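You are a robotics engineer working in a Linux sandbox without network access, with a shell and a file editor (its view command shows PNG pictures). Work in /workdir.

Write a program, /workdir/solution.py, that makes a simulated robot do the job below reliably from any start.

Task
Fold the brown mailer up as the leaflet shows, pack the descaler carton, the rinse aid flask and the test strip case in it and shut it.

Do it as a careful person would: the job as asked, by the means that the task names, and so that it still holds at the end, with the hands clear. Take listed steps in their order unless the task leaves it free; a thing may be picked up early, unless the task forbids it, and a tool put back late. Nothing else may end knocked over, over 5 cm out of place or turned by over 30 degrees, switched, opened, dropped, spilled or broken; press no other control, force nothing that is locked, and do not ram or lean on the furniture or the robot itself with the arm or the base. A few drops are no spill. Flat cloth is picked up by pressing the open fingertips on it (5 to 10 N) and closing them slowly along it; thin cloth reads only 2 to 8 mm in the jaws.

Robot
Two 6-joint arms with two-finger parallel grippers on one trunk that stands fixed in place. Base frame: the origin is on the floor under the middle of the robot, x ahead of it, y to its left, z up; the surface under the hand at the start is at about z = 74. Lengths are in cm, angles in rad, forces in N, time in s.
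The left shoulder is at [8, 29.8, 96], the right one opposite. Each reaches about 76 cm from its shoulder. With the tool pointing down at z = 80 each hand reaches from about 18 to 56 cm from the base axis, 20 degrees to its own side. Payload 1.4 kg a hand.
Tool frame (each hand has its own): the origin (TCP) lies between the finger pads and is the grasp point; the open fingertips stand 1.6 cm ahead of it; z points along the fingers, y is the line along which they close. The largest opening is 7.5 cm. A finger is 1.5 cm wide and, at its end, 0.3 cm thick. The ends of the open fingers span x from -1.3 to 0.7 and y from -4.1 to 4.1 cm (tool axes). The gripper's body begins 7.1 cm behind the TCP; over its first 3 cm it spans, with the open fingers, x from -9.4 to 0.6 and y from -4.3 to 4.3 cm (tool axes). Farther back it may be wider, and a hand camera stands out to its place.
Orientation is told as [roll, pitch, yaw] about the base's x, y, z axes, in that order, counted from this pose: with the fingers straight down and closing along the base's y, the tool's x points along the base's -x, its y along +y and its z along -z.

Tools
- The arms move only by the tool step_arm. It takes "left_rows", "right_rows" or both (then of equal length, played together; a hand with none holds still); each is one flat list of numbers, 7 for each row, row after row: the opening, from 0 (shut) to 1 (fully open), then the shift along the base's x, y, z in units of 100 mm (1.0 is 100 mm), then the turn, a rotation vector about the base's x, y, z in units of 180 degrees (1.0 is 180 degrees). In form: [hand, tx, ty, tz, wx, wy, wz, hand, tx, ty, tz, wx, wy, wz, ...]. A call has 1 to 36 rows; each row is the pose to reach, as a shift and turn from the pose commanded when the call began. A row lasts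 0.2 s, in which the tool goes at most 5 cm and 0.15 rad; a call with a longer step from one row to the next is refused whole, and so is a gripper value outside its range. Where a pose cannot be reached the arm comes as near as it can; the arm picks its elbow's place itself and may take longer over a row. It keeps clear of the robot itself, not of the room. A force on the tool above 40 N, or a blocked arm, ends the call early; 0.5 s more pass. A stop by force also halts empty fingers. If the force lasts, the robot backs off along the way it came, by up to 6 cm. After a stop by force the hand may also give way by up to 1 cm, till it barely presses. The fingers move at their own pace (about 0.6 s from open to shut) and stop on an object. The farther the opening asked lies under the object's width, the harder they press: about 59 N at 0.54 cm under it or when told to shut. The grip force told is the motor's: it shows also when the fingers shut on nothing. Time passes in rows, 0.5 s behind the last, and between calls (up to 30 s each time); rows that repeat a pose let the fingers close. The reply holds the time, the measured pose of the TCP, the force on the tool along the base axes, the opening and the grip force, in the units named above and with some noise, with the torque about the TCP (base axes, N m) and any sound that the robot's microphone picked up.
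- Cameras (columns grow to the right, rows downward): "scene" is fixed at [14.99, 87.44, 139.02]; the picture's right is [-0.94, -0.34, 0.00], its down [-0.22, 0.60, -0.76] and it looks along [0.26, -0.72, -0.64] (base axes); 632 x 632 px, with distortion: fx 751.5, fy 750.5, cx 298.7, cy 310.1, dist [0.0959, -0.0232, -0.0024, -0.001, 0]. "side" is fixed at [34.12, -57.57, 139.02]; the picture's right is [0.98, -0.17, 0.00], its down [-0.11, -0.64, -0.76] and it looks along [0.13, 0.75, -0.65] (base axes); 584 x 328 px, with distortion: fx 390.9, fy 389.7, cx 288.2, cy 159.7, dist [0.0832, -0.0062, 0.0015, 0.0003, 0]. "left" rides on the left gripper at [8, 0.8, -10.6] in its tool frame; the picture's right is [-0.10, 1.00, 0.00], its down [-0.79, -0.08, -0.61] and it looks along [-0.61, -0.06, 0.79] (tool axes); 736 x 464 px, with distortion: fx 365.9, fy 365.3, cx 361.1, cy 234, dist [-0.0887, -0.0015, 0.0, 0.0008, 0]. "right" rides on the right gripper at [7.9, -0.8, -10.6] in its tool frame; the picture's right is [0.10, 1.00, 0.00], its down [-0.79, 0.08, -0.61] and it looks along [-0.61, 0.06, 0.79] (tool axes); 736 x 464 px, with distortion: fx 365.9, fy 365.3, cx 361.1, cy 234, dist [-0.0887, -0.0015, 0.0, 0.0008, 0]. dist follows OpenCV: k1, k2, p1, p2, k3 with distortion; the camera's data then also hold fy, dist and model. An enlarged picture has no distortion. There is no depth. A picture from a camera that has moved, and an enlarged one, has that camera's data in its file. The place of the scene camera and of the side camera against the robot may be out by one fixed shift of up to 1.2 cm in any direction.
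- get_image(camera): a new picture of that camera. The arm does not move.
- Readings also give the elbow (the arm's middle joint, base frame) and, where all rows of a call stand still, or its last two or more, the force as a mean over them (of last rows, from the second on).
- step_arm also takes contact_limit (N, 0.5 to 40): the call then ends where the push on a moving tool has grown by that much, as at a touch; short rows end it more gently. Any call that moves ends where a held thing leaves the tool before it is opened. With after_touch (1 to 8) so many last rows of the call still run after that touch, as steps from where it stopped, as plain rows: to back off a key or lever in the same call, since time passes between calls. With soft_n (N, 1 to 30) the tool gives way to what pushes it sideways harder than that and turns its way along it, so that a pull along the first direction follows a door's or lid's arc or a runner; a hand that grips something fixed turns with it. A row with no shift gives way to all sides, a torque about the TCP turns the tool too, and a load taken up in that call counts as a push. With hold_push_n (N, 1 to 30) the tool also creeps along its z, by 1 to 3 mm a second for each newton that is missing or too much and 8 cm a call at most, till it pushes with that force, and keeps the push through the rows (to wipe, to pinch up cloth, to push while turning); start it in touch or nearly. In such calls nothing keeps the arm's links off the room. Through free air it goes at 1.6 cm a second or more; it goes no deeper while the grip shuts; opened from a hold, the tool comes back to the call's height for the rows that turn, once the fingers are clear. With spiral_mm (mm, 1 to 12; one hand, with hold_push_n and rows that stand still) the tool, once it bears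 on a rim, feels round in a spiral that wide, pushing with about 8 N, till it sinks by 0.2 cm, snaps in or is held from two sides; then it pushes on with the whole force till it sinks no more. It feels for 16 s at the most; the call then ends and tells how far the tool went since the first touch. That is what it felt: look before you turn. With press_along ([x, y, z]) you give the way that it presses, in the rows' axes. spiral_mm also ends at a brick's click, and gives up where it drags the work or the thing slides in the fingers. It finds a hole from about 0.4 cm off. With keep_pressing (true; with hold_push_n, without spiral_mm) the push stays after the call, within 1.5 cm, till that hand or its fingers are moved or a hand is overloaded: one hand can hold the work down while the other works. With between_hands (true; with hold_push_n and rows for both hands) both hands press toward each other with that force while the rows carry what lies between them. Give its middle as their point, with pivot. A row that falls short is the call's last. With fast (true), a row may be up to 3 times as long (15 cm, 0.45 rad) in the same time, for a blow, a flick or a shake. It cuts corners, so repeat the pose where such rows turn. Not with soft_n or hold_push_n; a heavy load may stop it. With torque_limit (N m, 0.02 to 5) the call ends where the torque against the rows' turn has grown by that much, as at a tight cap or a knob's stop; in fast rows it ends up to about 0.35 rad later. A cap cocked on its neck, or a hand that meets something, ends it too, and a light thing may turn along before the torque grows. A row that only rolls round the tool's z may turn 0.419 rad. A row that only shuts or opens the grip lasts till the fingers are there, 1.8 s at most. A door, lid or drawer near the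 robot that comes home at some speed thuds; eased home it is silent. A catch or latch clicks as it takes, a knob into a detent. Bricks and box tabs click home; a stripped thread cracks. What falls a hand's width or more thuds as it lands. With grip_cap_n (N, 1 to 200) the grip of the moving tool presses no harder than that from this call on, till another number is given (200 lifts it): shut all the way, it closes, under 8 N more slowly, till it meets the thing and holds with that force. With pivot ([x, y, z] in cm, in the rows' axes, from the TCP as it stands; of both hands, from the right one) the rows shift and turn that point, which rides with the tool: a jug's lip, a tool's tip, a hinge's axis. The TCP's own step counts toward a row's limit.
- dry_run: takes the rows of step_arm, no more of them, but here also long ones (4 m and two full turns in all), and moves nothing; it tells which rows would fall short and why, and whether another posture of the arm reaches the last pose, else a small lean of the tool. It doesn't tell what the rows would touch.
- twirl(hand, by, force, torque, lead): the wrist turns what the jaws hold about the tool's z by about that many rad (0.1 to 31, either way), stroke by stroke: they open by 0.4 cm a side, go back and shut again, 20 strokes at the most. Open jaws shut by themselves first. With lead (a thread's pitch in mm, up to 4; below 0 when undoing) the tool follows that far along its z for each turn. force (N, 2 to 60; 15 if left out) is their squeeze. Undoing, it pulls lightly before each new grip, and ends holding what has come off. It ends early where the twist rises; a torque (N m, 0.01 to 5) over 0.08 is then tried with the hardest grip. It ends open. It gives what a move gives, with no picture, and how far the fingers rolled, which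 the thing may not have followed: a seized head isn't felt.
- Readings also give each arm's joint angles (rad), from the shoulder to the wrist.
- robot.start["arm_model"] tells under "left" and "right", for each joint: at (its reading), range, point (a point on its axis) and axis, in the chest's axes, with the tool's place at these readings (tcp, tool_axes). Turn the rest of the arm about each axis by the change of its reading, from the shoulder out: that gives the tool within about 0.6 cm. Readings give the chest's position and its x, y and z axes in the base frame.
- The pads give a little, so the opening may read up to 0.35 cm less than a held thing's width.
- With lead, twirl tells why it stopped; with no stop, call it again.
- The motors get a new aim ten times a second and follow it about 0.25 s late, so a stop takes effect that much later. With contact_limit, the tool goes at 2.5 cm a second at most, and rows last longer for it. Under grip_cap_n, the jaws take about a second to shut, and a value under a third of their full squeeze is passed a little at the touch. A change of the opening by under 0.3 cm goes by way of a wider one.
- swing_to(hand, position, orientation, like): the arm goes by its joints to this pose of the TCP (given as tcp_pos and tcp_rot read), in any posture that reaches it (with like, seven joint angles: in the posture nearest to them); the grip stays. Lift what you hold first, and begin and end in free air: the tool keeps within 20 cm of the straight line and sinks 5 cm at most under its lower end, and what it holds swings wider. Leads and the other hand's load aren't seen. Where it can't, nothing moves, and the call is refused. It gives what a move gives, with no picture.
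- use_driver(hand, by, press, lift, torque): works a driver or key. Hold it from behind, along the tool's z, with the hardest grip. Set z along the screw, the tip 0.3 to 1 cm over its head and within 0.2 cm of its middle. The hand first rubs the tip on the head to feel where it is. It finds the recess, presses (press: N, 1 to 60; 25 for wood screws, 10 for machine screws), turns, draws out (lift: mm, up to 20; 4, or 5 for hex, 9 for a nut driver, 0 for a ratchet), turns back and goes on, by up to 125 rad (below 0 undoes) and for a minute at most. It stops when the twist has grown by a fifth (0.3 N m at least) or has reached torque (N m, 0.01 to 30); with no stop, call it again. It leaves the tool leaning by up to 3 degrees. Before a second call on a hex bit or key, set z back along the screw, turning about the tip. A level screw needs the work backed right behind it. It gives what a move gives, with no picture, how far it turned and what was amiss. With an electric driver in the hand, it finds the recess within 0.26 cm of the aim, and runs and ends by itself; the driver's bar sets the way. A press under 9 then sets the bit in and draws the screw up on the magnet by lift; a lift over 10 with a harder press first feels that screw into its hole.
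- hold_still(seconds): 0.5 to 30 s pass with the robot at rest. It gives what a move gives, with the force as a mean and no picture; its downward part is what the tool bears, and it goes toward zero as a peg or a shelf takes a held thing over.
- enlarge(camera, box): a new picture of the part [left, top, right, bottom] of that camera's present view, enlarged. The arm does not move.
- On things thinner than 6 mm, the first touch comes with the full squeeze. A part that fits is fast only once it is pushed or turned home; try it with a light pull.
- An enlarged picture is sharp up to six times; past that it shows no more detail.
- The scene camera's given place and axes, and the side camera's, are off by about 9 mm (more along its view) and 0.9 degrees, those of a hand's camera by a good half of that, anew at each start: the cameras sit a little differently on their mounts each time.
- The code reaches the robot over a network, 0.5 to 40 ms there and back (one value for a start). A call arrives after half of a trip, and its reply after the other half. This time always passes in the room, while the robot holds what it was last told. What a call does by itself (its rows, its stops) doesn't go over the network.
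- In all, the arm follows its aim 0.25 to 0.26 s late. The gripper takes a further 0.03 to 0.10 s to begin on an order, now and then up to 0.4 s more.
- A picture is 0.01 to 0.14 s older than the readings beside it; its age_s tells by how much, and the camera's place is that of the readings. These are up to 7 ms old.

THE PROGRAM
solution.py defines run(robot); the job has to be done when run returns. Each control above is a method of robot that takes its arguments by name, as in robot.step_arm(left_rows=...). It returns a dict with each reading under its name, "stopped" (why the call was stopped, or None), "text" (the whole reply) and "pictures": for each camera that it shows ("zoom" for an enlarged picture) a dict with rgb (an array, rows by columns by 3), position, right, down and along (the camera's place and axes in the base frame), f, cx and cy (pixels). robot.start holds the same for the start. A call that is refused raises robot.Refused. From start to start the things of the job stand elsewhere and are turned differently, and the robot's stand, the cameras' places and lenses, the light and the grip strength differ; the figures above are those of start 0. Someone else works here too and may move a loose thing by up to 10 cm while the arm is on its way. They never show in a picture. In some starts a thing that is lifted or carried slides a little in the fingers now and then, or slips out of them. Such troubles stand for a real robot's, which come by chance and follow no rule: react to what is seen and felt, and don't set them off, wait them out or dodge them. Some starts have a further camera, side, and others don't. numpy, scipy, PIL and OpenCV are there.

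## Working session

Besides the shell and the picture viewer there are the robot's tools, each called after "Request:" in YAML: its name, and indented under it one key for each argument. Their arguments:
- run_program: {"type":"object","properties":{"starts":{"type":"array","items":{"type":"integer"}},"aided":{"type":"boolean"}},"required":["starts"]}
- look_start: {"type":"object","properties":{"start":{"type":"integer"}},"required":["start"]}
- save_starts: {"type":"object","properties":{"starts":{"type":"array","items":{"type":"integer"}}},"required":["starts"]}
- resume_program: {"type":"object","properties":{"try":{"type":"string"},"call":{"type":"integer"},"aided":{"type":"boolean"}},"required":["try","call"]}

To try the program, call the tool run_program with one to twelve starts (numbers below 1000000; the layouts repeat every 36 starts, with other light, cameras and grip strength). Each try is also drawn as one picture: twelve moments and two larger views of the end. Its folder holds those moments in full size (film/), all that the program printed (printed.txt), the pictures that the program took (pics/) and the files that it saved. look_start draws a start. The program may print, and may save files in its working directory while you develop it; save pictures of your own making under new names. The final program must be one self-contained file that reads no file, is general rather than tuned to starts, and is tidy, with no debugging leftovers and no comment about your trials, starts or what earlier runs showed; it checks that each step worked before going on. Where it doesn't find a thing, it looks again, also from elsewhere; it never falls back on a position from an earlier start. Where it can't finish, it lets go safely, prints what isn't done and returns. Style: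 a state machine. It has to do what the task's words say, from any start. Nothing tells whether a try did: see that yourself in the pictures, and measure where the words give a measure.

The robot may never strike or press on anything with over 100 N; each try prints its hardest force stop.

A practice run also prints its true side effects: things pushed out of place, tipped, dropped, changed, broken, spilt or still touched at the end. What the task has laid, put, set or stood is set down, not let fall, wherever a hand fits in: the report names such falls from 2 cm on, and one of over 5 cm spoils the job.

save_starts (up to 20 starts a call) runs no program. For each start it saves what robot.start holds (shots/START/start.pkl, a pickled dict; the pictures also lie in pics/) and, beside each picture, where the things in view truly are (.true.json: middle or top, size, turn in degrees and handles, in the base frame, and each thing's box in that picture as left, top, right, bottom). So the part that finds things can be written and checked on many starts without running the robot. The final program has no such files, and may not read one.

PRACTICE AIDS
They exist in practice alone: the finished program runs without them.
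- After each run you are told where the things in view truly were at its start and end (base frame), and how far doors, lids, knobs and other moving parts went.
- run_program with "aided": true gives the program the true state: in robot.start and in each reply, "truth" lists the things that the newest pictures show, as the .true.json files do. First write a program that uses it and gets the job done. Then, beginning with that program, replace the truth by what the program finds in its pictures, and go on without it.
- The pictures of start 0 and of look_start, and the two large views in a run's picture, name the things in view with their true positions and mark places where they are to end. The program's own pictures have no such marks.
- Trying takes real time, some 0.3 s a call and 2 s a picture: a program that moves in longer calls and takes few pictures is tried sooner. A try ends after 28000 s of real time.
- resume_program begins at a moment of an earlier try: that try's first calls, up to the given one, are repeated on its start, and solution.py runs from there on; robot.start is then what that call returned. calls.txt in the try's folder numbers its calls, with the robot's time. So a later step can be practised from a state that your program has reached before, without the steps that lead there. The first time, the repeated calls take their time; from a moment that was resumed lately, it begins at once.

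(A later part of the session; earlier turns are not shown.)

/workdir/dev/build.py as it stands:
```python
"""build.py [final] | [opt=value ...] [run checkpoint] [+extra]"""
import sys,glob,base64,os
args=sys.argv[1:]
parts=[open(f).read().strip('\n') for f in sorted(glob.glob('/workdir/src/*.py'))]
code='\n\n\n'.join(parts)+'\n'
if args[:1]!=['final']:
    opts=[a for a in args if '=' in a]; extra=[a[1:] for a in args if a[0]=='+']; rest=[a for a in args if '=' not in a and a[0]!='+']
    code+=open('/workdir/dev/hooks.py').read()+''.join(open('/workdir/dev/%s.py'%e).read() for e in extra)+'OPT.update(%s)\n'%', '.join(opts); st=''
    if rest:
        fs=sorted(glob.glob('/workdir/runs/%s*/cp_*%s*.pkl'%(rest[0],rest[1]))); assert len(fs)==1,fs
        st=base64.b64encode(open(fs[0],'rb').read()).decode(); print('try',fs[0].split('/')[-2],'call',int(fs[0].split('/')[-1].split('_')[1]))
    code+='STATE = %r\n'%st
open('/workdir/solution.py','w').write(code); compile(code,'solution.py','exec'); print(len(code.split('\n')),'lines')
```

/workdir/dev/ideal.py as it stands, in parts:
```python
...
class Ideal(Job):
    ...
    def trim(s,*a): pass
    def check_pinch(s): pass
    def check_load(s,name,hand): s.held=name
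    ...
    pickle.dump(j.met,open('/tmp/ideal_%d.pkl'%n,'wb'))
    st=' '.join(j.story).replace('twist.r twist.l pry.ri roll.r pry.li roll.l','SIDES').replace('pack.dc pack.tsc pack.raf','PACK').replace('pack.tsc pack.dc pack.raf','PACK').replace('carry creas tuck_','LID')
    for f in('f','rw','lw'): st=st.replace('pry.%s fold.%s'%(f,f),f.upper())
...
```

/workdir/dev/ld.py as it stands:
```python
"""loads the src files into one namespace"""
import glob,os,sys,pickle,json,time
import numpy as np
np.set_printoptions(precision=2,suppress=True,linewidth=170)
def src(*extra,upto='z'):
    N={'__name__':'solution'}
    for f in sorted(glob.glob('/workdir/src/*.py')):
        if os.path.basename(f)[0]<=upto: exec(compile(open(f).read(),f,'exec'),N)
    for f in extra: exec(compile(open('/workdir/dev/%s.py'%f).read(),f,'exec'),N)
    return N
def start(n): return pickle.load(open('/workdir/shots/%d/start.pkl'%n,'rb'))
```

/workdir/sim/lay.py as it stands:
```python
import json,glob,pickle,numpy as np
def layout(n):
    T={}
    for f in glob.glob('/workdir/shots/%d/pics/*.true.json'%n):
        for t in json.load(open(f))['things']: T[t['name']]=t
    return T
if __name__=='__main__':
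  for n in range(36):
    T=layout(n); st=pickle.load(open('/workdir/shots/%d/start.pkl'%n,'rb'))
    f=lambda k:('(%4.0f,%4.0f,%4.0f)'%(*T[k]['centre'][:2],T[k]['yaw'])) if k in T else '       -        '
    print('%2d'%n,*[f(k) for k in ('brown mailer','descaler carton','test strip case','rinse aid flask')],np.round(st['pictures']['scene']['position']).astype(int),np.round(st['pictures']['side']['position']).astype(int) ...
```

```bash
cd /workdir; sed -i 's/    def check_pinch(s): pass/    def pinching(s,path): return path/; s/carry creas tuck_/carry creas raise tuck_/' dev/ideal.py; (sim/run dev/ideal.py $(seq 0 2 35) > /tmp/i0.txt 2>&1 & sim/run dev/ideal.py $(seq 1 2 35) > /tmp/i1.txt 2>&1; wait); sort -n /tmp/i0.txt /tmp/i1.txt | cut -c1-200
```

```text
0 surve shift.tsc shift.dc F carry carry RW LW crank carry SIDES PACK LID t840 cpu8 | OK; 
1 surve shift.dc LW carry RW crank carry F SIDES PACK LID t819 cpu12 | OK; 
2 surve shift.tsc shift.dc shift.raf F carry RW LW crank carry SIDES PACK LID t838 cpu10 | OK; 
3 surve shift.tsc shift.dc shift.raf F carry RW LW crank carry SIDES PACK LID t840 cpu13 | OK; 
4 surve shift.raf F carry RW LW crank SIDES pack.tsc pack.dc shift.dc pack.dc pack.raf LID t794 cpu11 | OK; 
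5 surve F carry RW LW crank SIDES pack.tsc shift.tsc drag.tsc PACK shift.raf pack.raf LID t791 cpu10 | OK; 
6 surve shift.tsc shift.dc F carry RW LW crank carry SIDES PACK LID t840 cpu8 | OK; 
7 surve shift.tsc shift.dc F carry RW LW crank carry SIDES PACK LID t804 cpu12 | OK; 
8 surve shift.tsc shift.raf F carry RW LW crank carry SIDES pack.tsc pack.dc shift.dc pack.dc pack.raf LID t854 cpu13 | OK; 
9 surve shift.tsc shift.dc shift.raf F carry RW LW crank SIDES PACK LID t818 cpu11 | OK; 
10 surve shift.tsc shift.dc shift.raf LW carry RW crank carry F SIDES PACK LID t858 cpu12 | OK; 
11 surve shift.tsc shift.dc shift.raf F carry carry RW LW crank SIDES PACK LID t843 cpu8 | OK; 
12 surve shift.dc shift.raf F carry RW LW crank SIDES PACK LID t793 cpu10 | OK; 
13 surve shift.tsc shift.dc shift.raf RW carry LW crank carry F SIDES PACK LID t842 cpu25 | OK; 
14 surve shift.raf RW carry F carry LW crank SIDES pack.tsc shift.tsc PACK LID t809 cpu21 | OK; 
15 surve shift.tsc shift.dc F carry RW LW crank SIDES PACK LID t802 cpu12 | OK; 
16 surve shift.tsc shift.dc F carry RW LW crank carry SIDES PACK LID t813 cpu19 | OK; 
17 surve shift.tsc shift.dc shift.raf RW carry F carry LW crank SIDES PACK LID t840 cpu21 | OK; 
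18 surve shift.raf F carry RW LW crank SIDES pack.tsc shift.tsc pack.tsc pack.dc shift.dc pack.dc pack.raf LID t811 cpu10 | OK; 
19 surve shift.tsc F carry RW LW crank SIDES PACK LID t783 cpu11 | OK; 
20 surve F carry RW LW crank SIDES pack.tsc shift.tsc drag.tsc PACK LID t768 cpu12 | OK; 
21 surve shift.tsc RW LW crank carry F SIDES PACK LID t780 cpu10 | OK; 
22 surve shift.tsc shift.raf RW carry LW crank carry F SIDES PACK LID t822 cpu13 | OK; 
23 surve shift.tsc shift.dc shift.raf F carry RW LW crank SIDES PACK LID t825 cpu12 | OK; 
24 surve shift.raf F carry carry RW LW crank carry SIDES pack.tsc pack.dc shift.dc pack.dc pack.raf LID t848 cpu11 | OK; 
25 surve shift.tsc shift.dc RW LW crank carry F SIDES PACK LID t798 cpu10 | OK; 
26 surve shift.dc F carry RW LW crank carry SIDES PACK LID t796 cpu21 | OK; 
27 surve shift.tsc shift.dc F carry RW LW crank SIDES PACK LID t804 cpu12 | OK; 
28 surve shift.tsc F carry RW LW crank SIDES PACK LID t783 cpu12 | OK; 
29 surve shift.tsc shift.dc RW carry F carry LW crank SIDES PACK LID t852 cpu27 | OK; 
30 surve shift.tsc shift.dc LW carry RW crank carry F SIDES PACK LID t828 cpu14 | OK; 
31 surve shift.dc shift.raf F carry RW LW crank carry SIDES PACK LID t832 cpu13 | OK; 
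32 surve shift.tsc shift.dc RW carry LW crank carry F SIDES PACK LID t830 cpu12 | OK; 
33 surve shift.dc shift.raf F carry RW LW crank carry SIDES PACK LID t836 cpu13 | OK; 
34 surve shift.tsc shift.dc F carry RW LW crank SIDES PACK LID t802 cpu11 | OK; 
35 surve shift.tsc shift.dc LW carry RW crank carry F SIDES PACK LID t816 cpu13 | OK; 
```

```bash
cd /workdir; python3 dev/build.py extra=False
```

```text
2689 lines
```

Request:
run_program:
  starts: [3,5,6,10,13,14]
  aided: true

```text
start 3: the program ran to its end; ended at 1076 s after 623 calls; force stops 0; side effects: none; picture: runs/075_start3/film.png
truly, at the start (base frame, cm): brown mailer middle [36.5, 4.5, 74.1], turned -19.0 degrees; descaler carton middle [37.1, -23.5, 74.9], turned 20.0 degrees; brown mailer inside top [36.6, 4.9, 74.3], turned -19.0 degrees; rinse aid flask middle [23.1, 27.3, 75.0], turned 118.0 degrees; test strip case middle [50.5, -18.8, 74.8], turned 56.0 degrees; brown mailer left back ear middle [28.0, 16.5, 74.1], turned to 0.0 degrees (shut 90.0, open 0.0); brown mailer front wall middle [33.7, -3.9, 74.1], turned to 0.0 degrees (shut 90.0, open 0.0); brown mailer left outer wall middle [23.9, 8.7, 74.1], turned to -0.0 degrees (shut 90.0, open 0.0); brown mailer back wall middle [39.3, 12.9, 74.1], turned to -0.0 degrees (shut 90.0, open 0.0); brown mailer left wall top middle [20.3, 9.9, 74.1], turned to -0.0 degrees (shut 90.0, open 0.0); brown mailer left lid wing middle [31.4, 24.7, 74.1], turned to 0.0 degrees (shut 90.0, open 0.0); brown mailer right front ear middle [45.0, -7.5, 74.1], turned to -0.0 degrees (shut 90.0, open 0.0); brown mailer left front ear middle [22.5, 0.0, 74.1], turned to -0.0 degrees (shut 90.0, open 0.0); brown mailer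 lid middle [42.1, 21.2, 74.1], turned to -0.0 degrees (shut 90.0, open 0.0); brown mailer left inner wall middle [16.8, 11.1, 74.1], turned to -0.0 degrees (shut 90.0, open 0.0); brown mailer right back ear middle [50.6, 9.0, 74.1], turned to 0.0 degrees (shut 90.0, open 0.0)
truly, at the end (base frame, cm): brown mailer middle [41.4, 19.9, 74.1], turned -16.0 degrees; descaler carton middle [41.4, 19.3, 76.8], turned 164.0 degrees; rinse aid flask middle [40.8, 19.7, 78.7], turned 163.0 degrees; test strip case middle [41.6, 19.2, 75.1], turned 164.0 degrees; brown mailer tuck flap middle [40.3, 16.0, 89.2], turned to 57.1 degrees (shut 90.0, open 0.0); brown mailer left lid wing middle [33.5, 22.3, 83.7], turned to 101.4 degrees (shut 90.0, open 0.0); brown mailer lid middle [42.0, 22.0, 85.2], turned to 35.8 degrees (shut 90.0, open 0.0); brown mailer left wall top middle [32.2, 22.5, 81.1], turned to 82.0 degrees (shut 90.0, open 0.0); brown mailer left inner wall middle [32.6, 22.4, 77.8], turned to 97.3 degrees (shut 90.0, open 0.0); brown mailer left outer wall middle [31.9, 22.6, 77.6], turned to 89.7 degrees (shut 90.0, open 0.0); brown mailer left back ear middle [33.0, 25.3, 77.4], turned to 89.5 degrees (shut 90.0, open 0.0); brown mailer left front ear middle [31.4, 19.7, 77.4], turned to 89.5 degrees (shut 90.0, open 0.0); brown mailer back wall middle [42.8, 25.1, 77.6], turned to 91.1 degrees (shut 90.0, open 0.0); brown mailer right lid wing middle [49.6, 17.8, 83.7], turned to 95.5 degrees (shut 90.0, open 0.0); brown mailer front wall middle [40.0, 14.8, 77.6], turned to 91.1 degrees (shut 90.0, open 0.0); brown mailer right wall top middle [50.6, 17.4, 81.1], turned to 83.6 degrees (shut 90.0, open 0.0)
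truly, parts that move: brown mailer left back ear turns from 90 (shut) to 0 (open) degrees: 0 at the start, -26.8 to 149.4 on the way, 89.5 at the end; brown mailer front wall turns from 90 (shut) to 0 (open) degrees: 0 at the start, 0 to 143.1 on the way, 91.1 at the end; brown mailer left outer wall turns from 90 (shut) to 0 (open) degrees: -0 at the start, -4.3 to 90.4 on the way, 89.7 at the end; brown mailer back wall turns from 90 (shut) to 0 (open) degrees: -0 at the start, -0.2 to 146.2 on the way, 91.1 at the end; brown mailer left wall top turns from 90 (shut) to 0 (open) degrees: -0 at the start, -0.7 to 99.6 on the way, 82 at the end; brown mailer left lid wing turns from 90 (shut) to 0 (open) degrees: 0 at the start, 0 to 172 on the way, 101.4 at the end; brown mailer right front ear turns from 90 (shut) to 0 (open) degrees: -0 at the start, -18.1 to 154.9 on the way, 89.5 at the end; brown mailer left front ear turns from 90 (shut) to 0 (open) degrees: -0 at the start, -18.1 to 155.1 on the way, 89.5 at the end
tuck_in: the pinch has slipped
Not done: the step "tuck_in" keeps failing.  The mailer is not shut.
surve@0 shift.tsc@56 shift.dc@83 shift.raf@106 pry.f@128 fold.f@151 carry@211 pry.rw@233 fold.rw@253 pry.lw@302 fold.lw@323 crank@370 carry@418 twist.r@435 twist.l@511 pry.ri@583 roll.r@601 pry.li@656 roll.l@677 pack.tsc@733 pack.dc@762 pack.raf@787 carry@815 creas@839 raise@866 tuck_@914 tuck_@954 ! tuck_@973 tuck_@1006 tuck_@1042 end t1076

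start 5: the program ran to its end; ended at 998 s after 593 calls; force stops 0; side effects: none; picture: runs/075_start5/film.png
truly, at the start (base frame, cm): brown mailer middle [42.0, -16.5, 74.1], turned -94.0 degrees; descaler carton middle [52.0, -37.9, 74.9], turned 28.0 degrees; brown mailer inside top [42.4, -16.5, 74.3], turned -94.0 degrees; rinse aid flask middle [65.3, 17.0, 75.0], turned -40.0 degrees; test strip case middle [64.9, -38.4, 74.8], turned 87.0 degrees; brown mailer right front ear middle [32.5, -27.7, 74.1], turned to -0.0 degrees (shut 90.0, open 0.0); brown mailer left front ear middle [34.2, -4.0, 74.1], turned to -0.0 degrees (shut 90.0, open 0.0); brown mailer right outer wall middle [41.1, -29.8, 74.1], turned to -0.0 degrees (shut 90.0, open 0.0); brown mailer right wall top middle [40.8, -33.5, 74.1], turned to 0.0 degrees (shut 90.0, open 0.0); brown mailer right inner wall middle [40.5, -37.2, 74.1], turned to 0.0 degrees (shut 90.0, open 0.0); brown mailer front wall middle [33.2, -15.8, 74.1], turned to 0.0 degrees (shut 90.0, open 0.0); brown mailer left outer wall middle [43.0, -3.2, 74.1], turned to -0.0 degrees (shut 90.0, open 0.0); brown mailer left wall top middle [43.3, 0.6, 74.1], turned to 0.0 degrees (shut 90.0, open 0.0); brown mailer left inner wall middle [43.6, 4.3, 74.1], turned to 0.0 degrees (shut 90.0, open 0.0); brown mailer right back ear middle [49.9, -29.0, 74.1], turned to 0.0 degrees (shut 90.0, open 0.0); brown mailer back wall middle [50.9, -17.1, 74.1], turned to -0.0 degrees (shut 90.0, open 0.0)
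truly, at the end (base frame, cm): brown mailer middle [38.4, 0.3, 74.1], turned -90.0 degrees; descaler carton middle [45.7, -37.2, 74.9], turned 36.0 degrees; brown mailer inside top [38.8, 0.3, 74.3], turned -90.0 degrees; rinse aid flask middle [65.3, 17.0, 75.0], turned -40.0 degrees; test strip case middle [52.8, -36.0, 74.8], turned 92.0 degrees; brown mailer right wall top middle [38.4, -9.2, 81.1], turned to 83.0 degrees (shut 90.0, open 0.0); brown mailer left wall top middle [38.5, 9.8, 81.1], turned to 82.2 degrees (shut 90.0, open 0.0); brown mailer right front ear middle [35.2, -9.2, 77.6], turned to 89.5 degrees (shut 90.0, open 0.0); brown mailer right outer wall middle [38.4, -9.6, 77.6], turned to 89.6 degrees (shut 90.0, open 0.0); brown mailer right inner wall middle [38.4, -8.9, 77.7], turned to 96.4 degrees (shut 90.0, open 0.0); brown mailer left front ear middle [35.2, 9.8, 77.6], turned to 89.5 degrees (shut 90.0, open 0.0); brown mailer left outer wall middle [38.5, 10.1, 77.6], turned to 89.6 degrees (shut 90.0, open 0.0); brown mailer right back ear middle [41.5, -9.2, 77.5], turned to 89.5 degrees (shut 90.0, open 0.0); brown mailer right lid wing middle [48.8, -8.1, 84.3], turned to 97.0 degrees (shut 90.0, open 0.0); brown mailer left inner wall middle [38.5, 9.4, 77.7], turned to 97.1 degrees (shut 90.0, open 0.0); brown mailer left back ear middle [41.6, 9.8, 77.5], turned to 89.5 degrees (shut 90.0, open 0.0)
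truly, parts that move: brown mailer right front ear turns from 90 (shut) to 0 (open) degrees: -0 at the start, -9.3 to 154.8 on the way, 89.5 at the end; brown mailer left front ear turns from 90 (shut) to 0 (open) degrees: -0 at the start, -9.3 to 155.2 on the way, 89.5 at the end; brown mailer right outer wall turns from 90 (shut) to 0 (open) degrees: -0 at the start, -1.5 to 90.4 on the way, 89.6 at the end; brown mailer right wall top turns from 90 (shut) to 0 (open) degrees: 0 at the start, -0.8 to 98.8 on the way, 83 at the end; brown mailer right inner wall turns from 90 (shut) to 0 (open) degrees: 0 at the start, 0 to 113.6 on the way, 96.4 at the end; brown mailer front wall turns from 90 (shut) to 0 (open) degrees: 0 at the start, 0 to 139.6 on the way, 85.8 at the end; brown mailer left outer wall turns from 90 (shut) to 0 (open) degrees: -0 at the start, -1.7 to 90.4 on the way, 89.6 at the end; brown mailer left wall top turns from 90 (shut) to 0 (open) degrees: 0 at the start, -1.3 to 97.8 on the way, 82.2 at the end
pack test strip case: the test strip case lies elsewhere now
pack test strip case: the test strip case is not in the jaws
pack test strip case: the test strip case is not in the jaws
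pack test strip case: the test strip case is not in the jaws
Not done: the step "pack test strip case" keeps failing. Not packed: test strip case, descaler carton, rinse aid flask. The mailer is not shut.
surve@0 pry.f@53 fold.f@81 carry@135 pry.rw@157 fold.rw@178 fold.rw@227 pry.lw@280 fold.lw@302 fold.lw@352 fold.lw@406 fold.lw@453 fold.lw@502 crank@554 twist.r@603 twist.l@677 pry.ri@752 roll.r@770 pry.li@830 roll.l@851 pack.tsc@905 shift.tsc@905 drag.tsc@905 pack.tsc@922 ! pack.tsc@932 ! pack.tsc@950 ! pack.tsc@973 ! end t998

start 6: the program ran to its end; ended at 1283 s after 744 calls; force stops 1, the hardest at 40 N; side effects: none; picture: runs/075_start6/film.png
truly, at the start (base frame, cm): brown mailer middle [33.0, 20.6, 74.1], turned -132.0 degrees; descaler carton middle [33.8, -8.5, 74.9], turned 7.0 degrees; brown mailer inside top [33.3, 20.4, 74.3], turned -132.0 degrees; rinse aid flask middle [34.0, 48.2, 75.0], turned -6.0 degrees; test strip case middle [51.6, -11.7, 74.8], turned -180.0 degrees; brown mailer left front ear middle [34.6, 35.3, 74.1], turned to -0.0 degrees (shut 90.0, open 0.0); brown mailer front wall middle [26.5, 26.6, 74.1], turned to 0.0 degrees (shut 90.0, open 0.0); brown mailer left outer wall middle [42.0, 30.5, 74.1], turned to -0.0 degrees (shut 90.0, open 0.0); brown mailer left wall top middle [44.5, 33.3, 74.1], turned to 0.0 degrees (shut 90.0, open 0.0); brown mailer right back ear middle [31.5, 6.0, 74.1], turned to 0.0 degrees (shut 90.0, open 0.0); brown mailer right inner wall middle [19.1, 5.2, 74.1], turned to -0.0 degrees (shut 90.0, open 0.0); brown mailer right wall top middle [21.6, 8.0, 74.1], turned to -0.0 degrees (shut 90.0, open 0.0); brown mailer left inner wall middle [47.0, 36.1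, 74.1], turned to 0.0 degrees (shut 90.0, open 0.0); brown mailer right lid wing middle [38.5, 0.5, 74.1], turned to 0.0 degrees (shut 90.0, open 0.0); brown mailer right outer wall middle [24.1, 10.8, 74.1], turned to -0.0 degrees (shut 90.0, open 0.0); brown mailer left back ear middle [47.5, 23.6, 74.1], turned to 0.0 degrees (shut 90.0, open 0.0)
truly, at the end (base frame, cm): brown mailer middle [36.9, -0.5, 76.8], turned -76.0 degrees; descaler carton middle [54.5, 27.8, 74.9], turned -62.0 degrees; brown mailer inside top [37.3, -0.4, 76.7], turned -76.0 degrees; rinse aid flask middle [34.0, 48.2, 75.0], turned -6.0 degrees; test strip case middle [62.7, -6.1, 76.2], turned -137.0 degrees; brown mailer left wall top middle [37.9, 9.6, 82.8], turned to 82.0 degrees (shut 90.0, open 0.0); brown mailer left front ear middle [33.5, 8.5, 81.4], turned to 89.5 degrees (shut 90.0, open 0.0); brown mailer left outer wall middle [36.2, 9.5, 79.8], turned to 89.6 degrees (shut 90.0, open 0.0); brown mailer right front ear middle [38.1, -10.0, 81.4], turned to 89.5 degrees (shut 90.0, open 0.0); brown mailer left inner wall middle [36.4, 8.8, 79.9], turned to 97.3 degrees (shut 90.0, open 0.0); brown mailer right wall top middle [42.4, -8.9, 82.8], turned to 82.9 degrees (shut 90.0, open 0.0); brown mailer right outer wall middle [40.9, -9.6, 79.8], turned to 89.6 degrees (shut 90.0, open 0.0); brown mailer right inner wall middle [40.8, -8.9, 79.9], turned to 96.5 degrees (shut 90.0, open 0.0); brown mailer left lid wing middle [48.5, 10.9, 80.5], turned to 99.3 degrees (shut 90.0, open 0.0); brown mailer front wall middle [33.7, -1.2, 82.5], turned to 86.1 degrees (shut 90.0, open 0.0); brown mailer right back ear middle [43.3, -8.7, 78.2], turned to 89.5 degrees (shut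 90.0, open 0.0)
truly, parts that move: brown mailer left front ear turns from 90 (shut) to 0 (open) degrees: -0 at the start, -13.5 to 155.2 on the way, 89.5 at the end; brown mailer front wall turns from 90 (shut) to 0 (open) degrees: 0 at the start, 0 to 141.6 on the way, 86.1 at the end; brown mailer left outer wall turns from 90 (shut) to 0 (open) degrees: -0 at the start, -1.7 to 90.4 on the way, 89.6 at the end; brown mailer left wall top turns from 90 (shut) to 0 (open) degrees: 0 at the start, -1.3 to 99 on the way, 82 at the end; brown mailer right back ear turns from 90 (shut) to 0 (open) degrees: 0 at the start, -20 to 148.9 on the way, 89.5 at the end; brown mailer right inner wall turns from 90 (shut) to 0 (open) degrees: -0 at the start, -0.1 to 111.5 on the way, 96.5 at the end; brown mailer right wall top turns from 90 (shut) to 0 (open) degrees: -0 at the start, -1.3 to 98.4 on the way, 82.9 at the end; brown mailer left inner wall turns from 90 (shut) to 0 (open) degrees: 0 at the start, 0 to 111 on the way, 97.3 at the end
survey: an arm fell short
survey: an arm fell short
survey: an arm fell short
twist_ears left: an arm was stopped
shift test strip case: the test strip case is not in the jaws
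shift test strip case: the test strip case is not in the jaws
inspect: the mailer is not seen clearly
inspect: the mailer is not seen clearly
inspect: the mailer is not seen clearly
inspect: the mailer is not seen clearly
inspect: the mailer is not seen clearly
inspect: the mailer is not seen clearly
inspect: the mailer is not seen clearly
inspect: the mailer is not seen clearly
inspect: the mailer is not seen clearly
inspect: the mailer is not seen clearly
inspect: the mailer is not seen clearly
inspect: the mailer is not seen clearly
inspect: the mailer is not seen clearly
inspect: the mailer is not seen clearly
inspect: the mailer is not seen clearly
inspect: the mailer is not seen clearly
inspect: the mailer is not seen clearly
inspect: the mailer is not seen clearly
inspect: the mailer is not seen clearly
inspect: the mailer is not seen clearly
Not done: the step "recover" keeps failing. Not packed: test strip case, descaler carton, rinse aid flask. The mailer is not shut.
surve@0 ! surve@54 ! surve@109 ! surve@163 shift.tsc@221 shift.dc@247 pry.f@276 pry.f@302 fold.f@330 carry@396 pry.rw@422 fold.rw@443 pry.lw@495 fold.lw@518 crank@569 carry@618 twist.r@636 twist.l@710 ! twist.l@732 pry.ri@809 roll.r@829 pry.li@883 roll.l@903 pack.tsc@960 shift.tsc@960 ! carry@979 pack.tsc@998 shift.tsc@998 ! ! ! ! ! ! ! ! ! ! ! ! ! ! ! ! ! ! ! ! ! end t1283

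start 10: the program ran to its end; ended at 1073 s after 590 calls; force stops 1, the hardest at 40 N; side effects: none; picture: runs/075_start10/film.png
truly, at the start (base frame, cm): brown mailer middle [29.0, 6.7, 74.1], turned -83.0 degrees; descaler carton middle [28.5, -24.9, 74.9], turned 146.0 degrees; brown mailer inside top [29.3, 6.8, 74.3], turned -83.0 degrees; rinse aid flask middle [46.2, 30.4, 75.0], turned -116.0 degrees; test strip case middle [42.8, -18.0, 74.8], turned -68.0 degrees; brown mailer right wall top middle [31.1, -10.2, 74.1], turned to 0.0 degrees (shut 90.0, open 0.0); brown mailer right inner wall middle [31.6, -13.9, 74.1], turned to 0.0 degrees (shut 90.0, open 0.0); brown mailer right outer wall middle [30.6, -6.5, 74.1], turned to -0.0 degrees (shut 90.0, open 0.0); brown mailer right front ear middle [21.8, -6.2, 74.1], turned to -0.0 degrees (shut 90.0, open 0.0); brown mailer right back ear middle [39.1, -3.9, 74.1], turned to 0.0 degrees (shut 90.0, open 0.0); brown mailer back wall middle [37.7, 7.9, 74.1], turned to -0.0 degrees (shut 90.0, open 0.0); brown mailer left outer wall middle [27.3, 19.9, 74.1], turned to -0.0 degrees (shut 90.0, open 0.0); brown mailer left back ear middle [36.1, 19.6, 74.1], turned to 0.0 degrees (shut 90.0, open 0.0); brown mailer left wall top middle [26.8, 23.7, 74.1], turned to 0.0 degrees (shut 90.0, open 0.0); brown mailer front wall middle [20.2, 5.6, 74.1], turned to 0.0 degrees (shut 90.0, open 0.0); brown mailer left front ear middle [18.8, 17.4, 74.1], turned to -0.0 degrees (shut 90.0, open 0.0)
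truly, at the end (base frame, cm): brown mailer middle [36.8, 2.9, 74.1], turned -11.0 degrees; descaler carton middle [37.0, 3.5, 76.8], turned -12.0 degrees; brown mailer inside top [36.9, 3.3, 74.3], turned -11.0 degrees; test strip case middle [36.6, 3.4, 75.1], turned 169.0 degrees; brown mailer left wall top middle [27.5, 4.8, 81.1], turned to 81.3 degrees (shut 90.0, open 0.0); brown mailer left back ear middle [28.0, 7.7, 77.4], turned to 89.5 degrees (shut 90.0, open 0.0); brown mailer lid middle [36.8, 3.0, 81.8], turned to 80.5 degrees (shut 90.0, open 0.0); brown mailer back wall middle [37.8, 8.2, 77.6], turned to 91.1 degrees (shut 90.0, open 0.0); brown mailer left lid wing middle [28.2, 4.4, 79.3], turned to 90.0 degrees (shut 90.0, open 0.0); brown mailer left inner wall middle [27.8, 4.7, 77.8], turned to 98.1 degrees (shut 90.0, open 0.0); brown mailer left outer wall middle [27.1, 4.9, 77.6], turned to 89.7 degrees (shut 90.0, open 0.0); brown mailer left front ear middle [26.8, 1.4, 77.7], turned to 89.9 degrees (shut 90.0, open 0.0); brown mailer tuck flap middle [35.8, -2.2, 79.5], turned to 95.7 degrees (shut 90.0, open 0.0); brown mailer front wall middle [35.6, -2.8, 77.5], turned to 82.7 degrees (shut 90.0, open 0.0); brown mailer right wall top middle [46.1, 1.1, 81.1], turned to 82.5 degrees (shut 90.0, open 0.0); brown mailer right lid wing middle [45.1, 1.0, 79.3], turned to 94.3 degrees (shut 90.0, open 0.0)
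truly, parts that move: brown mailer right wall top turns from 90 (shut) to 0 (open) degrees: 0 at the start, -0.8 to 98.9 on the way, 82.5 at the end; brown mailer right inner wall turns from 90 (shut) to 0 (open) degrees: 0 at the start, 0 to 112.4 on the way, 96.9 at the end; brown mailer right outer wall turns from 90 (shut) to 0 (open) degrees: -0 at the start, -6.2 to 90.4 on the way, 89.6 at the end; brown mailer right front ear turns from 90 (shut) to 0 (open) degrees: -0 at the start, -22.5 to 155.2 on the way, 89.9 at the end; brown mailer right back ear turns from 90 (shut) to 0 (open) degrees: 0 at the start, -24.6 to 149.1 on the way, 89.5 at the end; brown mailer back wall turns from 90 (shut) to 0 (open) degrees: -0 at the start, -0.1 to 145.4 on the way, 91.1 at the end; brown mailer left outer wall turns from 90 (shut) to 0 (open) degrees: -0 at the start, -1.3 to 90.4 on the way, 89.7 at the end; brown mailer left back ear turns from 90 (shut) to 0 (open) degrees: 0 at the start, -24.6 to 149.8 on the way, 89.5 at the end
shift rinse aid flask: the rinse aid flask is not under the hand
pry front: an arm was stopped
The mailer is packed and shut.
surve@0 shift.tsc@58 shift.dc@89 shift.raf@114 ! find.raf@124 shift.raf@133 pry.lw@160 fold.lw@185 carry@242 pry.rw@261 fold.rw@280 crank@335 carry@382 pry.f@403 ! pry.f@423 fold.f@444 twist.r@502 twist.l@580 pry.ri@656 roll.r@675 pry.li@728 roll.l@747 pack.tsc@800 pack.dc@832 pack.raf@860 carry@890 creas@912 raise@940 tuck_@982 press@1022 press@1048 end t1073

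start 13: the program ran to its end; ended at 1160 s after 660 calls; force stops 1, the hardest at 40 N; side effects: none; picture: runs/075_start13/film.png
truly, at the start (base frame, cm): brown mailer middle [31.9, 0.5, 74.1], turned -106.0 degrees; descaler carton middle [33.0, -30.4, 74.9], turned 86.0 degrees; brown mailer inside top [32.2, 0.4, 74.3], turned -106.0 degrees; rinse aid flask middle [53.9, 22.6, 75.0], turned -38.0 degrees; test strip case middle [52.5, -23.0, 74.8], turned 13.0 degrees; brown mailer left outer wall middle [35.6, 13.3, 74.1], turned to -0.0 degrees (shut 90.0, open 0.0); brown mailer right inner wall middle [26.0, -19.5, 74.1], turned to 0.0 degrees (shut 90.0, open 0.0); brown mailer left front ear middle [26.9, 14.4, 74.1], turned to -0.0 degrees (shut 90.0, open 0.0); brown mailer right wall top middle [27.0, -15.9, 74.1], turned to 0.0 degrees (shut 90.0, open 0.0); brown mailer left wall top middle [36.7, 16.9, 74.1], turned to 0.0 degrees (shut 90.0, open 0.0); brown mailer front wall middle [23.4, 3.0, 74.1], turned to 0.0 degrees (shut 90.0, open 0.0); brown mailer right back ear middle [36.9, -13.4, 74.1], turned to 0.0 degrees (shut 90.0, open 0.0); brown mailer left back ear middle [43.6, 9.4, 74.1], turned to 0.0 degrees (shut 90.0, open 0.0); brown mailer right outer wall middle [28.1, -12.3, 74.1], turned to -0.0 degrees (shut 90.0, open 0.0); brown mailer back wall middle [40.4, -2.0, 74.1], turned to -0.0 degrees (shut 90.0, open 0.0); brown mailer left inner wall middle [37.7, 20.5, 74.1], turned to 0.0 degrees (shut 90.0, open 0.0)
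truly, at the end (base frame, cm): brown mailer middle [41.6, 17.4, 74.1], turned -15.0 degrees; descaler carton middle [41.2, 17.0, 76.8], turned 163.0 degrees; brown mailer inside top [41.7, 17.8, 74.3], turned -15.0 degrees; rinse aid flask middle [40.5, 17.3, 78.7], turned 164.0 degrees; test strip case middle [41.5, 16.8, 75.1], turned 164.0 degrees; brown mailer left lid wing middle [33.6, 19.5, 83.4], turned to 101.0 degrees (shut 90.0, open 0.0); brown mailer tuck flap middle [40.3, 12.9, 88.6], turned to 55.3 degrees (shut 90.0, open 0.0); brown mailer left wall top middle [32.4, 19.9, 81.1], turned to 83.6 degrees (shut 90.0, open 0.0); brown mailer lid middle [42.1, 19.2, 85.0], turned to 39.6 degrees (shut 90.0, open 0.0); brown mailer left inner wall middle [32.8, 19.8, 77.7], turned to 95.8 degrees (shut 90.0, open 0.0); brown mailer left outer wall middle [32.1, 20.0, 77.6], turned to 89.6 degrees (shut 90.0, open 0.0); brown mailer left back ear middle [33.2, 22.8, 77.4], turned to 89.5 degrees (shut 90.0, open 0.0); brown mailer left front ear middle [31.6, 17.1, 77.4], turned to 89.5 degrees (shut 90.0, open 0.0); brown mailer back wall middle [43.0, 22.6, 77.6], turned to 91.1 degrees (shut 90.0, open 0.0); brown mailer front wall middle [40.2, 12.3, 77.6], turned to 91.1 degrees (shut 90.0, open 0.0); brown mailer right lid wing middle [49.9, 15.1, 83.3], turned to 90.3 degrees (shut 90.0, open 0.0)
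truly, parts that move: brown mailer left outer wall turns from 90 (shut) to 0 (open) degrees: -0 at the start, -4.7 to 90.4 on the way, 89.6 at the end; brown mailer right inner wall turns from 90 (shut) to 0 (open) degrees: 0 at the start, 0 to 101.9 on the way, 95.5 at the end; brown mailer left front ear turns from 90 (shut) to 0 (open) degrees: -0 at the start, -21 to 154.8 on the way, 89.5 at the end; brown mailer right wall top turns from 90 (shut) to 0 (open) degrees: 0 at the start, -0.9 to 99.3 on the way, 83.9 at the end; brown mailer left wall top turns from 90 (shut) to 0 (open) degrees: 0 at the start, -1.3 to 98.5 on the way, 83.6 at the end; brown mailer front wall turns from 90 (shut) to 0 (open) degrees: 0 at the start, 0 to 144.2 on the way, 91.1 at the end; brown mailer right back ear turns from 90 (shut) to 0 (open) degrees: 0 at the start, -8.1 to 148.9 on the way, 89.5 at the end; brown mailer left back ear turns from 90 (shut) to 0 (open) degrees: 0 at the start, -8.1 to 149.4 on the way, 89.5 at the end
crank: an arm was stopped
tuck_in: the pinch has slipped
tuck_in: the pinch has slipped
Not done: the step "tuck_in" keeps failing.  The mailer is not shut.
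surve@0 shift.tsc@58 shift.dc@87 shift.raf@114 pry.rw@145 fold.rw@172 carry@225 pry.lw@248 fold.lw@271 crank@321 crank@371 ! carry@421 pry.f@441 fold.f@462 twist.r@519 twist.l@596 pry.ri@674 roll.r@693 pry.li@746 roll.l@767 pack.tsc@823 pack.dc@853 pack.raf@882 carry@913 creas@937 raise@965 tuck_@1005 ! tuck_@1024 tuck_@1065 ! tuck_@1084 tuck_@1121 end t1160

start 14: the program ran to its end; ended at 835 s after 498 calls; force stops 1, the hardest at 40 N; side effects: none; picture: runs/075_start14/film.png
truly, at the start (base frame, cm): brown mailer middle [54.8, -8.6, 74.1], turned 56.0 degrees; descaler carton middle [40.0, -39.2, 74.9], turned -177.0 degrees; brown mailer inside top [54.5, -8.4, 74.3], turned 56.0 degrees; rinse aid flask middle [54.9, 28.8, 75.0], turned -37.0 degrees; test strip case middle [72.6, -19.0, 74.8], turned 13.0 degrees; brown mailer tuck flap middle [33.3, 5.7, 74.1], turned to -0.0 degrees (shut 90.0, open 0.0); brown mailer lid middle [40.2, 1.1, 74.1], turned to -0.0 degrees (shut 90.0, open 0.0); brown mailer left inner wall middle [43.3, -25.9, 74.1], turned to 0.0 degrees (shut 90.0, open 0.0); brown mailer right lid wing middle [46.5, 10.5, 74.1], turned to 0.0 degrees (shut 90.0, open 0.0); brown mailer left wall top middle [45.3, -22.8, 74.1], turned to 0.0 degrees (shut 90.0, open 0.0); brown mailer left back ear middle [41.0, -13.7, 74.1], turned to 0.0 degrees (shut 90.0, open 0.0); brown mailer left lid wing middle [34.0, -8.3, 74.1], turned to 0.0 degrees (shut 90.0, open 0.0); brown mailer left outer wall middle [47.4, -19.7, 74.1], turned to -0.0 degrees (shut 90.0, open 0.0); brown mailer back wall middle [47.5, -3.7, 74.1], turned to -0.0 degrees (shut 90.0, open 0.0); brown mailer right back ear middle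 [54.2, 6.1, 74.1], turned to 0.0 degrees (shut 90.0, open 0.0); brown mailer left front ear middle [55.5, -23.3, 74.1], turned to -0.0 degrees (shut 90.0, open 0.0)
truly, at the end (base frame, cm): brown mailer middle [40.2, 1.1, 74.2], turned -88.0 degrees; descaler carton middle [40.0, -39.2, 74.9], turned -177.0 degrees; brown mailer inside top [40.6, 1.2, 74.3], turned -88.0 degrees; rinse aid flask middle [54.7, 30.5, 75.0], turned 5.0 degrees; test strip case middle [64.6, -27.5, 74.8], turned 33.0 degrees; brown mailer right front ear middle [34.2, -11.0, 77.3], turned to -3.9 degrees (shut 90.0, open 0.0); brown mailer left front ear middle [33.3, 12.8, 77.3], turned to -4.0 degrees (shut 90.0, open 0.0); brown mailer right inner wall middle [41.0, -19.6, 74.2], turned to -0.4 degrees (shut 90.0, open 0.0); brown mailer right wall top middle [40.9, -15.9, 74.2], turned to -0.3 degrees (shut 90.0, open 0.0); brown mailer left inner wall middle [39.3, 21.9, 74.2], turned to 0.4 degrees (shut 90.0, open 0.0); brown mailer left wall top middle [39.5, 18.2, 74.2], turned to -0.5 degrees (shut 90.0, open 0.0); brown mailer right outer wall middle [40.7, -12.1, 74.2], turned to 0.4 degrees (shut 90.0, open 0.0); brown mailer left outer wall middle [39.6, 14.4, 74.2], turned to 0.0 degrees (shut 90.0, open 0.0); brown mailer right back ear middle [48.1, -10.4, 76.8], turned to -0.7 degrees (shut 90.0, open 0.0); brown mailer left back ear middle [47.1, 13.3, 76.8], turned to 0.6 degrees (shut 90.0, open 0.0); brown mailer front wall middle [33.9, 0.9, 77.5], turned to 74.7 degrees (shut 90.0, open 0.0)
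truly, parts that move: brown mailer tuck flap turns from 90 (shut) to 0 (open) degrees: -0 at the start, -0 to 11.5 on the way, 1.3 at the end; brown mailer lid turns from 90 (shut) to 0 (open) degrees: -0 at the start, -140 to 0.5 on the way, -87.2 at the end; brown mailer left inner wall turns from 90 (shut) to 0 (open) degrees: 0 at the start, 0 to 0.9 on the way, 0.4 at the end; brown mailer right lid wing turns from 90 (shut) to 0 (open) degrees: 0 at the start, 0 to 172 on the way, 99.8 at the end; brown mailer left wall top turns from 90 (shut) to 0 (open) degrees: 0 at the start, -0.7 to 0.2 on the way, -0.5 at the end; brown mailer left back ear turns from 90 (shut) to 0 (open) degrees: 0 at the start, -2.2 to 0.7 on the way, 0.6 at the end; brown mailer left lid wing turns from 90 (shut) to 0 (open) degrees: 0 at the start, 0 to 172 on the way, 101.2 at the end; brown mailer left outer wall turns from 90 (shut) to 0 (open) degrees: -0 at the start, -0.9 to 2.5 on the way, 0 at the end
crank: an arm was stopped
twist_ears right: the right hand has missed the card
twist_ears right: the right hand has missed the card
twist_ears right: the right hand has missed the card
twist_ears right: the right hand has missed the card
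Not done: the step "crank" keeps failing. Not packed: test strip case, descaler carton, rinse aid flask. The mailer is not shut.
surve@0 shift.tsc@55 shift.raf@85 pry.rw@107 fold.rw@132 carry@183 pry.f@209 fold.f@239 carry@295 pry.lw@317 fold.lw@340 crank@391 ! crank@422 carry@472 twist.r@488 ! crank@525 carry@576 twist.r@591 ! crank@628 carry@678 twist.r@696 ! crank@732 carry@783 twist.r@798 ! end t835
```

```bash
cd /workdir; for s in 3 13 10; do echo == $s; dev/lg 075_start$s | sed -n '/STATE raise_lid/,$p' | grep -v "off (\|hold" | sed 's/lfe.*//; s/ case.*//; s/ carton.*//; s/ flask.*//; s/pinch_corner>//; s/begin_at_lid>//' | cut -c1-110 | head -$([ $s = 10 ] && echo 60 || echo 37); done
```

```text
== 3
491 t 866 STATE raise_lid
493 t 869 look begin>approach:434 (38.5 5.3 -10) F85 B88 L-69 K63 
494 t 871 begin>descend:434 r e[-0.1 0 -0.2] F[-3 -3 1] w3.02
501 t 880 look approach:435 (38.3 5.1 -9) F85 B88 L-69 K63 
502 t 882 descend:435 l e[0.2 0.1 0.1] F[3 2 -1] w5.36
505 t 886 follow:435 l e[0.1 -0.1 -0.1] F[1 3 0] w5.72 | L-58 K77
506 t 888 follow:435 l e[0.2 0 0.1] F[2 3 0] w6.24 | L-45 K93
507 t 889 follow:435 l e[0.1 0 0.4] F[3 2 0] w6.57 | L-35 K108
508 t 891 follow:435 l e[0 -0.1 0.1] F[2 2 2] w5.99 | L-27 K115
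509 t 892 raise_lid>pinch_corner:435 l e[0 -0.1 0.1] F[1 0 1] w5.80
510 t 895 raise_lid>let_go:437 r e[-0.1 0 0.7] F[3 2 -1] w2.97 | L-26
512 t 899 raise_lid>follow:439 l e[0 0.3 0 ] F[1 1 1] w5.52 | L-10
513 t 900 raise_lid>follow:439 l e[0.1 0.1 -0.2] F[-2 1 1] w5.47 | L4
514 t 902 raise_lid>follow:439 l e[0.1 0.2 0 ] F[-3 0 2] w5.14 | L22
515 t 904 raise_lid>follow:439 l e[0.1 0 0 ] F[-2 2 1] w5.03 | L37
516 t 906 raise_lid>follow:439 l e[0.2 0.1 0 ] F[-4 3 2] w4.86 | L53
517 t 906 ** stopped in row 3 (left hand): the held thing left the tool
520 t 911 raise_lid>let_go:440 l e[0 0.3 -0.1] F[-1 1 -2] w7.45 | L11 K68 mailer[38.9, 7.2, 74.1] y-10 t0
520 t 911 STATE inspect
523 t 914 look inspect:56 (38.7 7.7 -9) F85 B88 L12 K67 
523 t 914 STATE tuck_in
525 t 917 look approach:444 (38.5 7.6 -9) F85 B88 L13 K68 
526 t 918 descend:444 l e[0.2 -0.1 0.1] F[0 1 2] w7.45
531 t 924 follow:444 l e[0.1 0.2 -0.3] F[-4 1 1] w7.24 | L26 K80
532 t 925 follow:444 l e[0.1 0.3 -0.1] F[-3 1 0] w6.59 | L38 K88
533 t 926 follow:444 l e[0.3 -0.5 0.2] F[-2 1 0] w6.01 | L43 K95 mailer[39.1, 8.3, 74.1] y-13 t0
534 t 927 follow:444 l e[0.2 -0.2 0.3] F[-2 0 1] w5.35 | L47 K98
535 t 929 tuck_in>pinch_corner:444 l e[0.2 -0.7 0.1] F[-2 0 2] w4.11 | L54 K92 mailer[39.4, 10.0, 74.1] y-11 t
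536 t 930 tuck_in>follow:445 l e[0.2 -0.3 0.3] F[-2 2 0] w4.31 | L66 K80
537 t 931 tuck_in>follow:445 l e[0.1 0.1 0.1] F[-2 3 1] w4.31 | L76 K75
538 t 932 tuck_in>follow:445 l e[-0.2 0.5 -0.5] F[-3 2 3] w4.32 | F89 L80 K71
539 t 934 tuck_in>follow:447 l e[-0.1 -0.1 0.7] F[3 -3 3] w4.97 | L84 K58
540 t 935 tuck_in>follow:447 l e[0 -0.3 0.4] F[3 -3 3] w5.48
541 t 936 tuck_in>follow:447 l e[0 -0.5 0.1] F[3 -2 5] w6.79
542 t 938 tuck_in>press_home:448 l e[0.1 -0.5 -0.5] F[-1 2 13] w7.49 | L86 K45
543 t 948 wait 10 | F90 K43
544 t 951 press_home>let_go:448 l e[-0.3 -0.1 0.3] F[0 1 -2] w7.46 | L44 K55
== 13
537 t 965 STATE raise_lid
539 t 968 look begin>approach:434 (38.9 5.8 -9) F85 B88 L-70 K64 
540 t 970 begin>descend:434 r e[0 0 -0.1] F[-3 -2 1] w3.07
544 t 977 look approach:435 (38.4 6.0 -7) F85 B88 L-71 K63 
545 t 978 descend:435 l e[0.2 0.1 0.3] F[2 3 -1] w5.41
548 t 982 follow:435 l e[0.1 -0.1 -0.1] F[2 2 -1] w5.83 | L-60 K74
549 t 984 follow:435 l e[0.1 0 0.1] F[2 3 0] w6.20 | L-46 K90
550 t 986 follow:435 l e[0.1 -0.1 0.4] F[3 2 1] w6.90 | L-35 K104
551 t 987 follow:435 l e[0.1 -0.3 0.6] F[2 2 1] w6.27 | B90 L-39 K115
552 t 989 raise_lid>pinch_corner:435 l e[0.1 -0.3 0.6] F[0 2 -1] w6.27
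553 t 991 raise_lid>let_go:437 r e[0 -0.1 0.6] F[3 2 -0] w2.99
555 t 995 raise_lid>follow:439 l e[0.3 0.4 0.3] F[-1 0 -1] w6.27 | L-26 mailer[38.6, 3.4, 74.1] y-12 t0
556 t 996 raise_lid>follow:439 l e[0.3 0.3 -0.2] F[-4 0 -0] w6.26 | L-12
557 t 997 raise_lid>follow:439 l e[0.3 0.3 -0.2] F[-3 1 3] w6.25 | L3
558 t 998 raise_lid>follow:439 l e[0.4 0.3 -0.3] F[-5 1 4] w6.25 | L18
559 t1000 raise_lid>follow:439 l e[0 -0.2 -0.4] F[-4 2 2] w6.24 | L32 mailer[39.2, 3.5, 74.1] y-10 t0
560 t1003 raise_lid>let_go:440 l e[-0.2 0.3 -0.4] F[-1 0 -2] w7.47 | L-7 K67
560 t1003 STATE inspect
563 t1005 look inspect:56 (39.3 5.1 -8) F85 B89 L-4 K67 
563 t1005 STATE tuck_in
565 t1009 look approach:444 (38.9 5.1 -8) F85 B89 L-5 K68 
566 t1010 descend:444 l e[-0.1 0 -0.1] F[0 0 1] w7.47
567 t1012 follow:444 l e[-0.1 0 -0.3] F[-3 0 2] w7.23 | L11 K72
568 t1014 follow:444 l e[0 -0.2 0.2] F[-2 0 2] w6.83 | L30 K81
569 t1015 follow:444 l e[0 -0.4 0.3] F[-2 0 2] w6.20 | L36 K84 mailer[39.5, 4.9, 74.1] y-9 t0
570 t1016 follow:444 l e[0.7 -0.8 0.8] F[-2 0 0] w5.63 | L43 mailer[39.5, 6.9, 74.2] y-12 t0
571 t1018 tuck_in>pinch_corner:444 l e[0.7 -0.8 0.8] F[-3 2 1] w4.49 | K89 mailer[39.6, 7.4, 74.1] y-13 t0
572 t1019 tuck_in>follow:445 l e[0.7 -0.3 0.4] F[-3 2 -0] w2.73 | L59 K74
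572 t1019 SETBACK
572 t1019 STATE recover
573 t1021 recover>back_off:38 l e[-0.4 0.1 0 ] F[0 0 -1] w4.73 | L10 K68 mailer[39.5, 7.2, 74.1] y-12 t0
573 t1021 STATE inspect
576 t1024 look inspect:56 (39.4 8.5 -10) F84 B90 L11 K68 
576 t1024 STATE tuck_in
578 t1027 look approach:444 (39.4 8.5 -10) F84 B90 L11 K68 
579 t1029 descend:444 l e[0 0.1 -0.2] F[1 1 2] w7.49
584 t1034 follow:444 l e[0.1 0.1 -0.1] F[-4 1 0] w7.20 | L25 K79
== 10
518 t 940 STATE raise_lid
520 t 943 look begin>approach:434 (37.8 5.7 -10) F86 B88 L-70 K64 
521 t 945 begin>descend:434 r e[-0.1 0.1 0.1] F[-3 -2 1] w2.98
525 t 952 look approach:435 (37.5 5.8 -10) F86 B88 L-70 K64 
526 t 953 descend:435 l e[0.1 0.1 0.1] F[2 3 -2] w5.42
531 t 958 follow:435 l e[0.2 -0.1 0 ] F[1 3 -1] w5.81 | L-57 K73
532 t 960 follow:435 l e[0.1 -0.1 0.1] F[2 3 0] w6.33 | L-44 K89
533 t 961 follow:435 l e[0 0 0.2] F[3 3 0] w6.43 | L-33 K104
534 t 963 follow:435 l e[-0.1 -0.1 0.3] F[2 3 2] w6.07 | L-23 K115
535 t 964 raise_lid>pinch_corner:435 l e[0 -0.3 0.5] F[0 0 -0] w4.31 | L-25 K128
536 t 967 raise_lid>let_go:437 r e[-0.1 -0.1 0.3] F[3 1 -1] w2.99
538 t 971 raise_lid>follow:439 l e[0.5 0.3 0.3] F[0 1 0] w4.29 | L-14 mailer[36.6, 3.5, 74.1] y-12 t0
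539 t 972 raise_lid>follow:439 l e[0.4 0.3 -0.1] F[-2 1 2] w4.29 | L1
540 t 973 raise_lid>follow:439 l e[0.3 0.2 0.2] F[-2 0 2] w4.29 | L19 K132
541 t 974 raise_lid>follow:439 l e[0.3 0.2 0.2] F[-3 0 2] w4.29 | L34 K134
542 t 976 raise_lid>follow:439 l e[0 -0.2 0 ] F[-3 3 1] w4.30 | L49 mailer[37.0, 3.9, 74.1] y-11 t0
543 t 979 raise_lid>let_go:440 l e[-0.2 0.2 -0.1] F[-1 0 -2] w7.47 | L8 K80
543 t 979 STATE inspect
546 t 982 look inspect:56 (37.3 5.5 -9) F85 B88 L10 K67 
546 t 982 STATE tuck_in
548 t 985 look approach:444 (37.5 5.4 -10) F85 B86 L13 K77 
549 t 986 descend:444 l e[0 -0.1 0.1] F[0 1 2] w7.47
552 t 990 follow:444 l e[0.1 0 -0.2] F[-3 1 0] w7.19 | L23 K92
553 t 992 follow:444 l e[0 -0.1 0.1] F[-2 0 0] w6.61 | L34 K101
554 t 993 follow:444 l e[0 -0.3 0.1] F[-3 1 1] w5.91 | K111 mailer[37.0, 4.2, 74.1] y-11 t0
555 t 994 follow:444 l e[0.1 -0.5 0.2] F[-1 1 1] w5.44 | L36 K118 mailer[37.0, 4.6, 74.1] y-11 t0
556 t 996 tuck_in>pinch_corner:444 l e[0.2 -0.8 0.2] F[-2 1 0] w4.13 | L34 K132
557 t 998 tuck_in>follow:445 l e[0.2 -0.6 0 ] F[-2 3 2] w4.12 | L48
558 t 999 tuck_in>follow:445 l e[0.2 -0.1 -0.1] F[-3 3 3] w4.12 | L65 K130
559 t1001 tuck_in>follow:445 l e[0.2 -0.1 -0.2] F[-3 4 2] w4.13 | B90 L76
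560 t1002 tuck_in>follow:447 l e[0.2 -0.7 0.8] F[2 0 4] w4.89 | L81 K115
561 t1004 tuck_in>follow:447 l e[0.1 -0.5 0.5] F[2 -2 4] w5.42 | F84 K95 mailer[37.0, 4.3, 74.1] y-11 t0
562 t1005 tuck_in>follow:447 l e[0.3 -0.6 0.5] F[3 -1 3] w6.64 | L84 K94 mailer[36.9, 3.5, 74.1] y-12 t0
563 t1006 tuck_in>press_home:448 l e[0.4 0.1 0.1] F[0 1 12] w7.49 | L91 K88 mailer[36.8, 2.9, 74.1] y-11 t0
564 t1017 wait 10
565 t1019 press_home>let_go:448 l e[-0.2 0.2 0.1] F[0 1 -1] w7.48 | L80 K96
565 t1019 STATE inspect
568 t1022 look inspect:56 (37.1 4.3 -10) F83 B92 L80 K94 
568 t1022 STATE press_lid
570 t1026 look approach:460 (37.3 4.1 -10) F82 B91 L80 K93 
571 t1028 descend:460 l e[0.1 -0.2 0.2] F[1 0 2] w7.48
574 t1031 press_lid>press_home:461 l e[0.1 0 0.2] F[0 1 11] w7.46 | L91 K88
575 t1042 wait 10
576 t1044 press_home>let_go:461 l e[-0.2 0.1 0.6] F[0 0 -2] w7.46 | L80 K96
576 t1044 STATE inspect
579 t1048 look inspect:56 (37.1 4.3 -10) F82 B92 L80 K94 
579 t1048 STATE press_lid
581 t1051 look approach:460 (37.3 4.2 -10) F82 B91 L80 K93 
582 t1053 descend:460 l e[0.1 -0.3 0.2] F[0 0 1] w7.46
585 t1056 press_lid>press_home:461 l e[0.1 0 0.2] F[1 -1 13] w7.46 | L91 K88
586 t1067 wait 10
587 t1069 press_home>let_go:461 l e[-0.4 0.2 0.3] F[-1 0 -2] w7.46 | L80 K96
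587 t1069 STATE inspect
590 t1073 look inspect:56 (37.0 4.3 -10) F82 B92 L91 K85 
590 t1073 END surve@0 shift.tsc@58 shift.dc@89 shift.raf@114 ! find.raf@124 shift.raf@133 pry.lw@160 fold.lw@1
```

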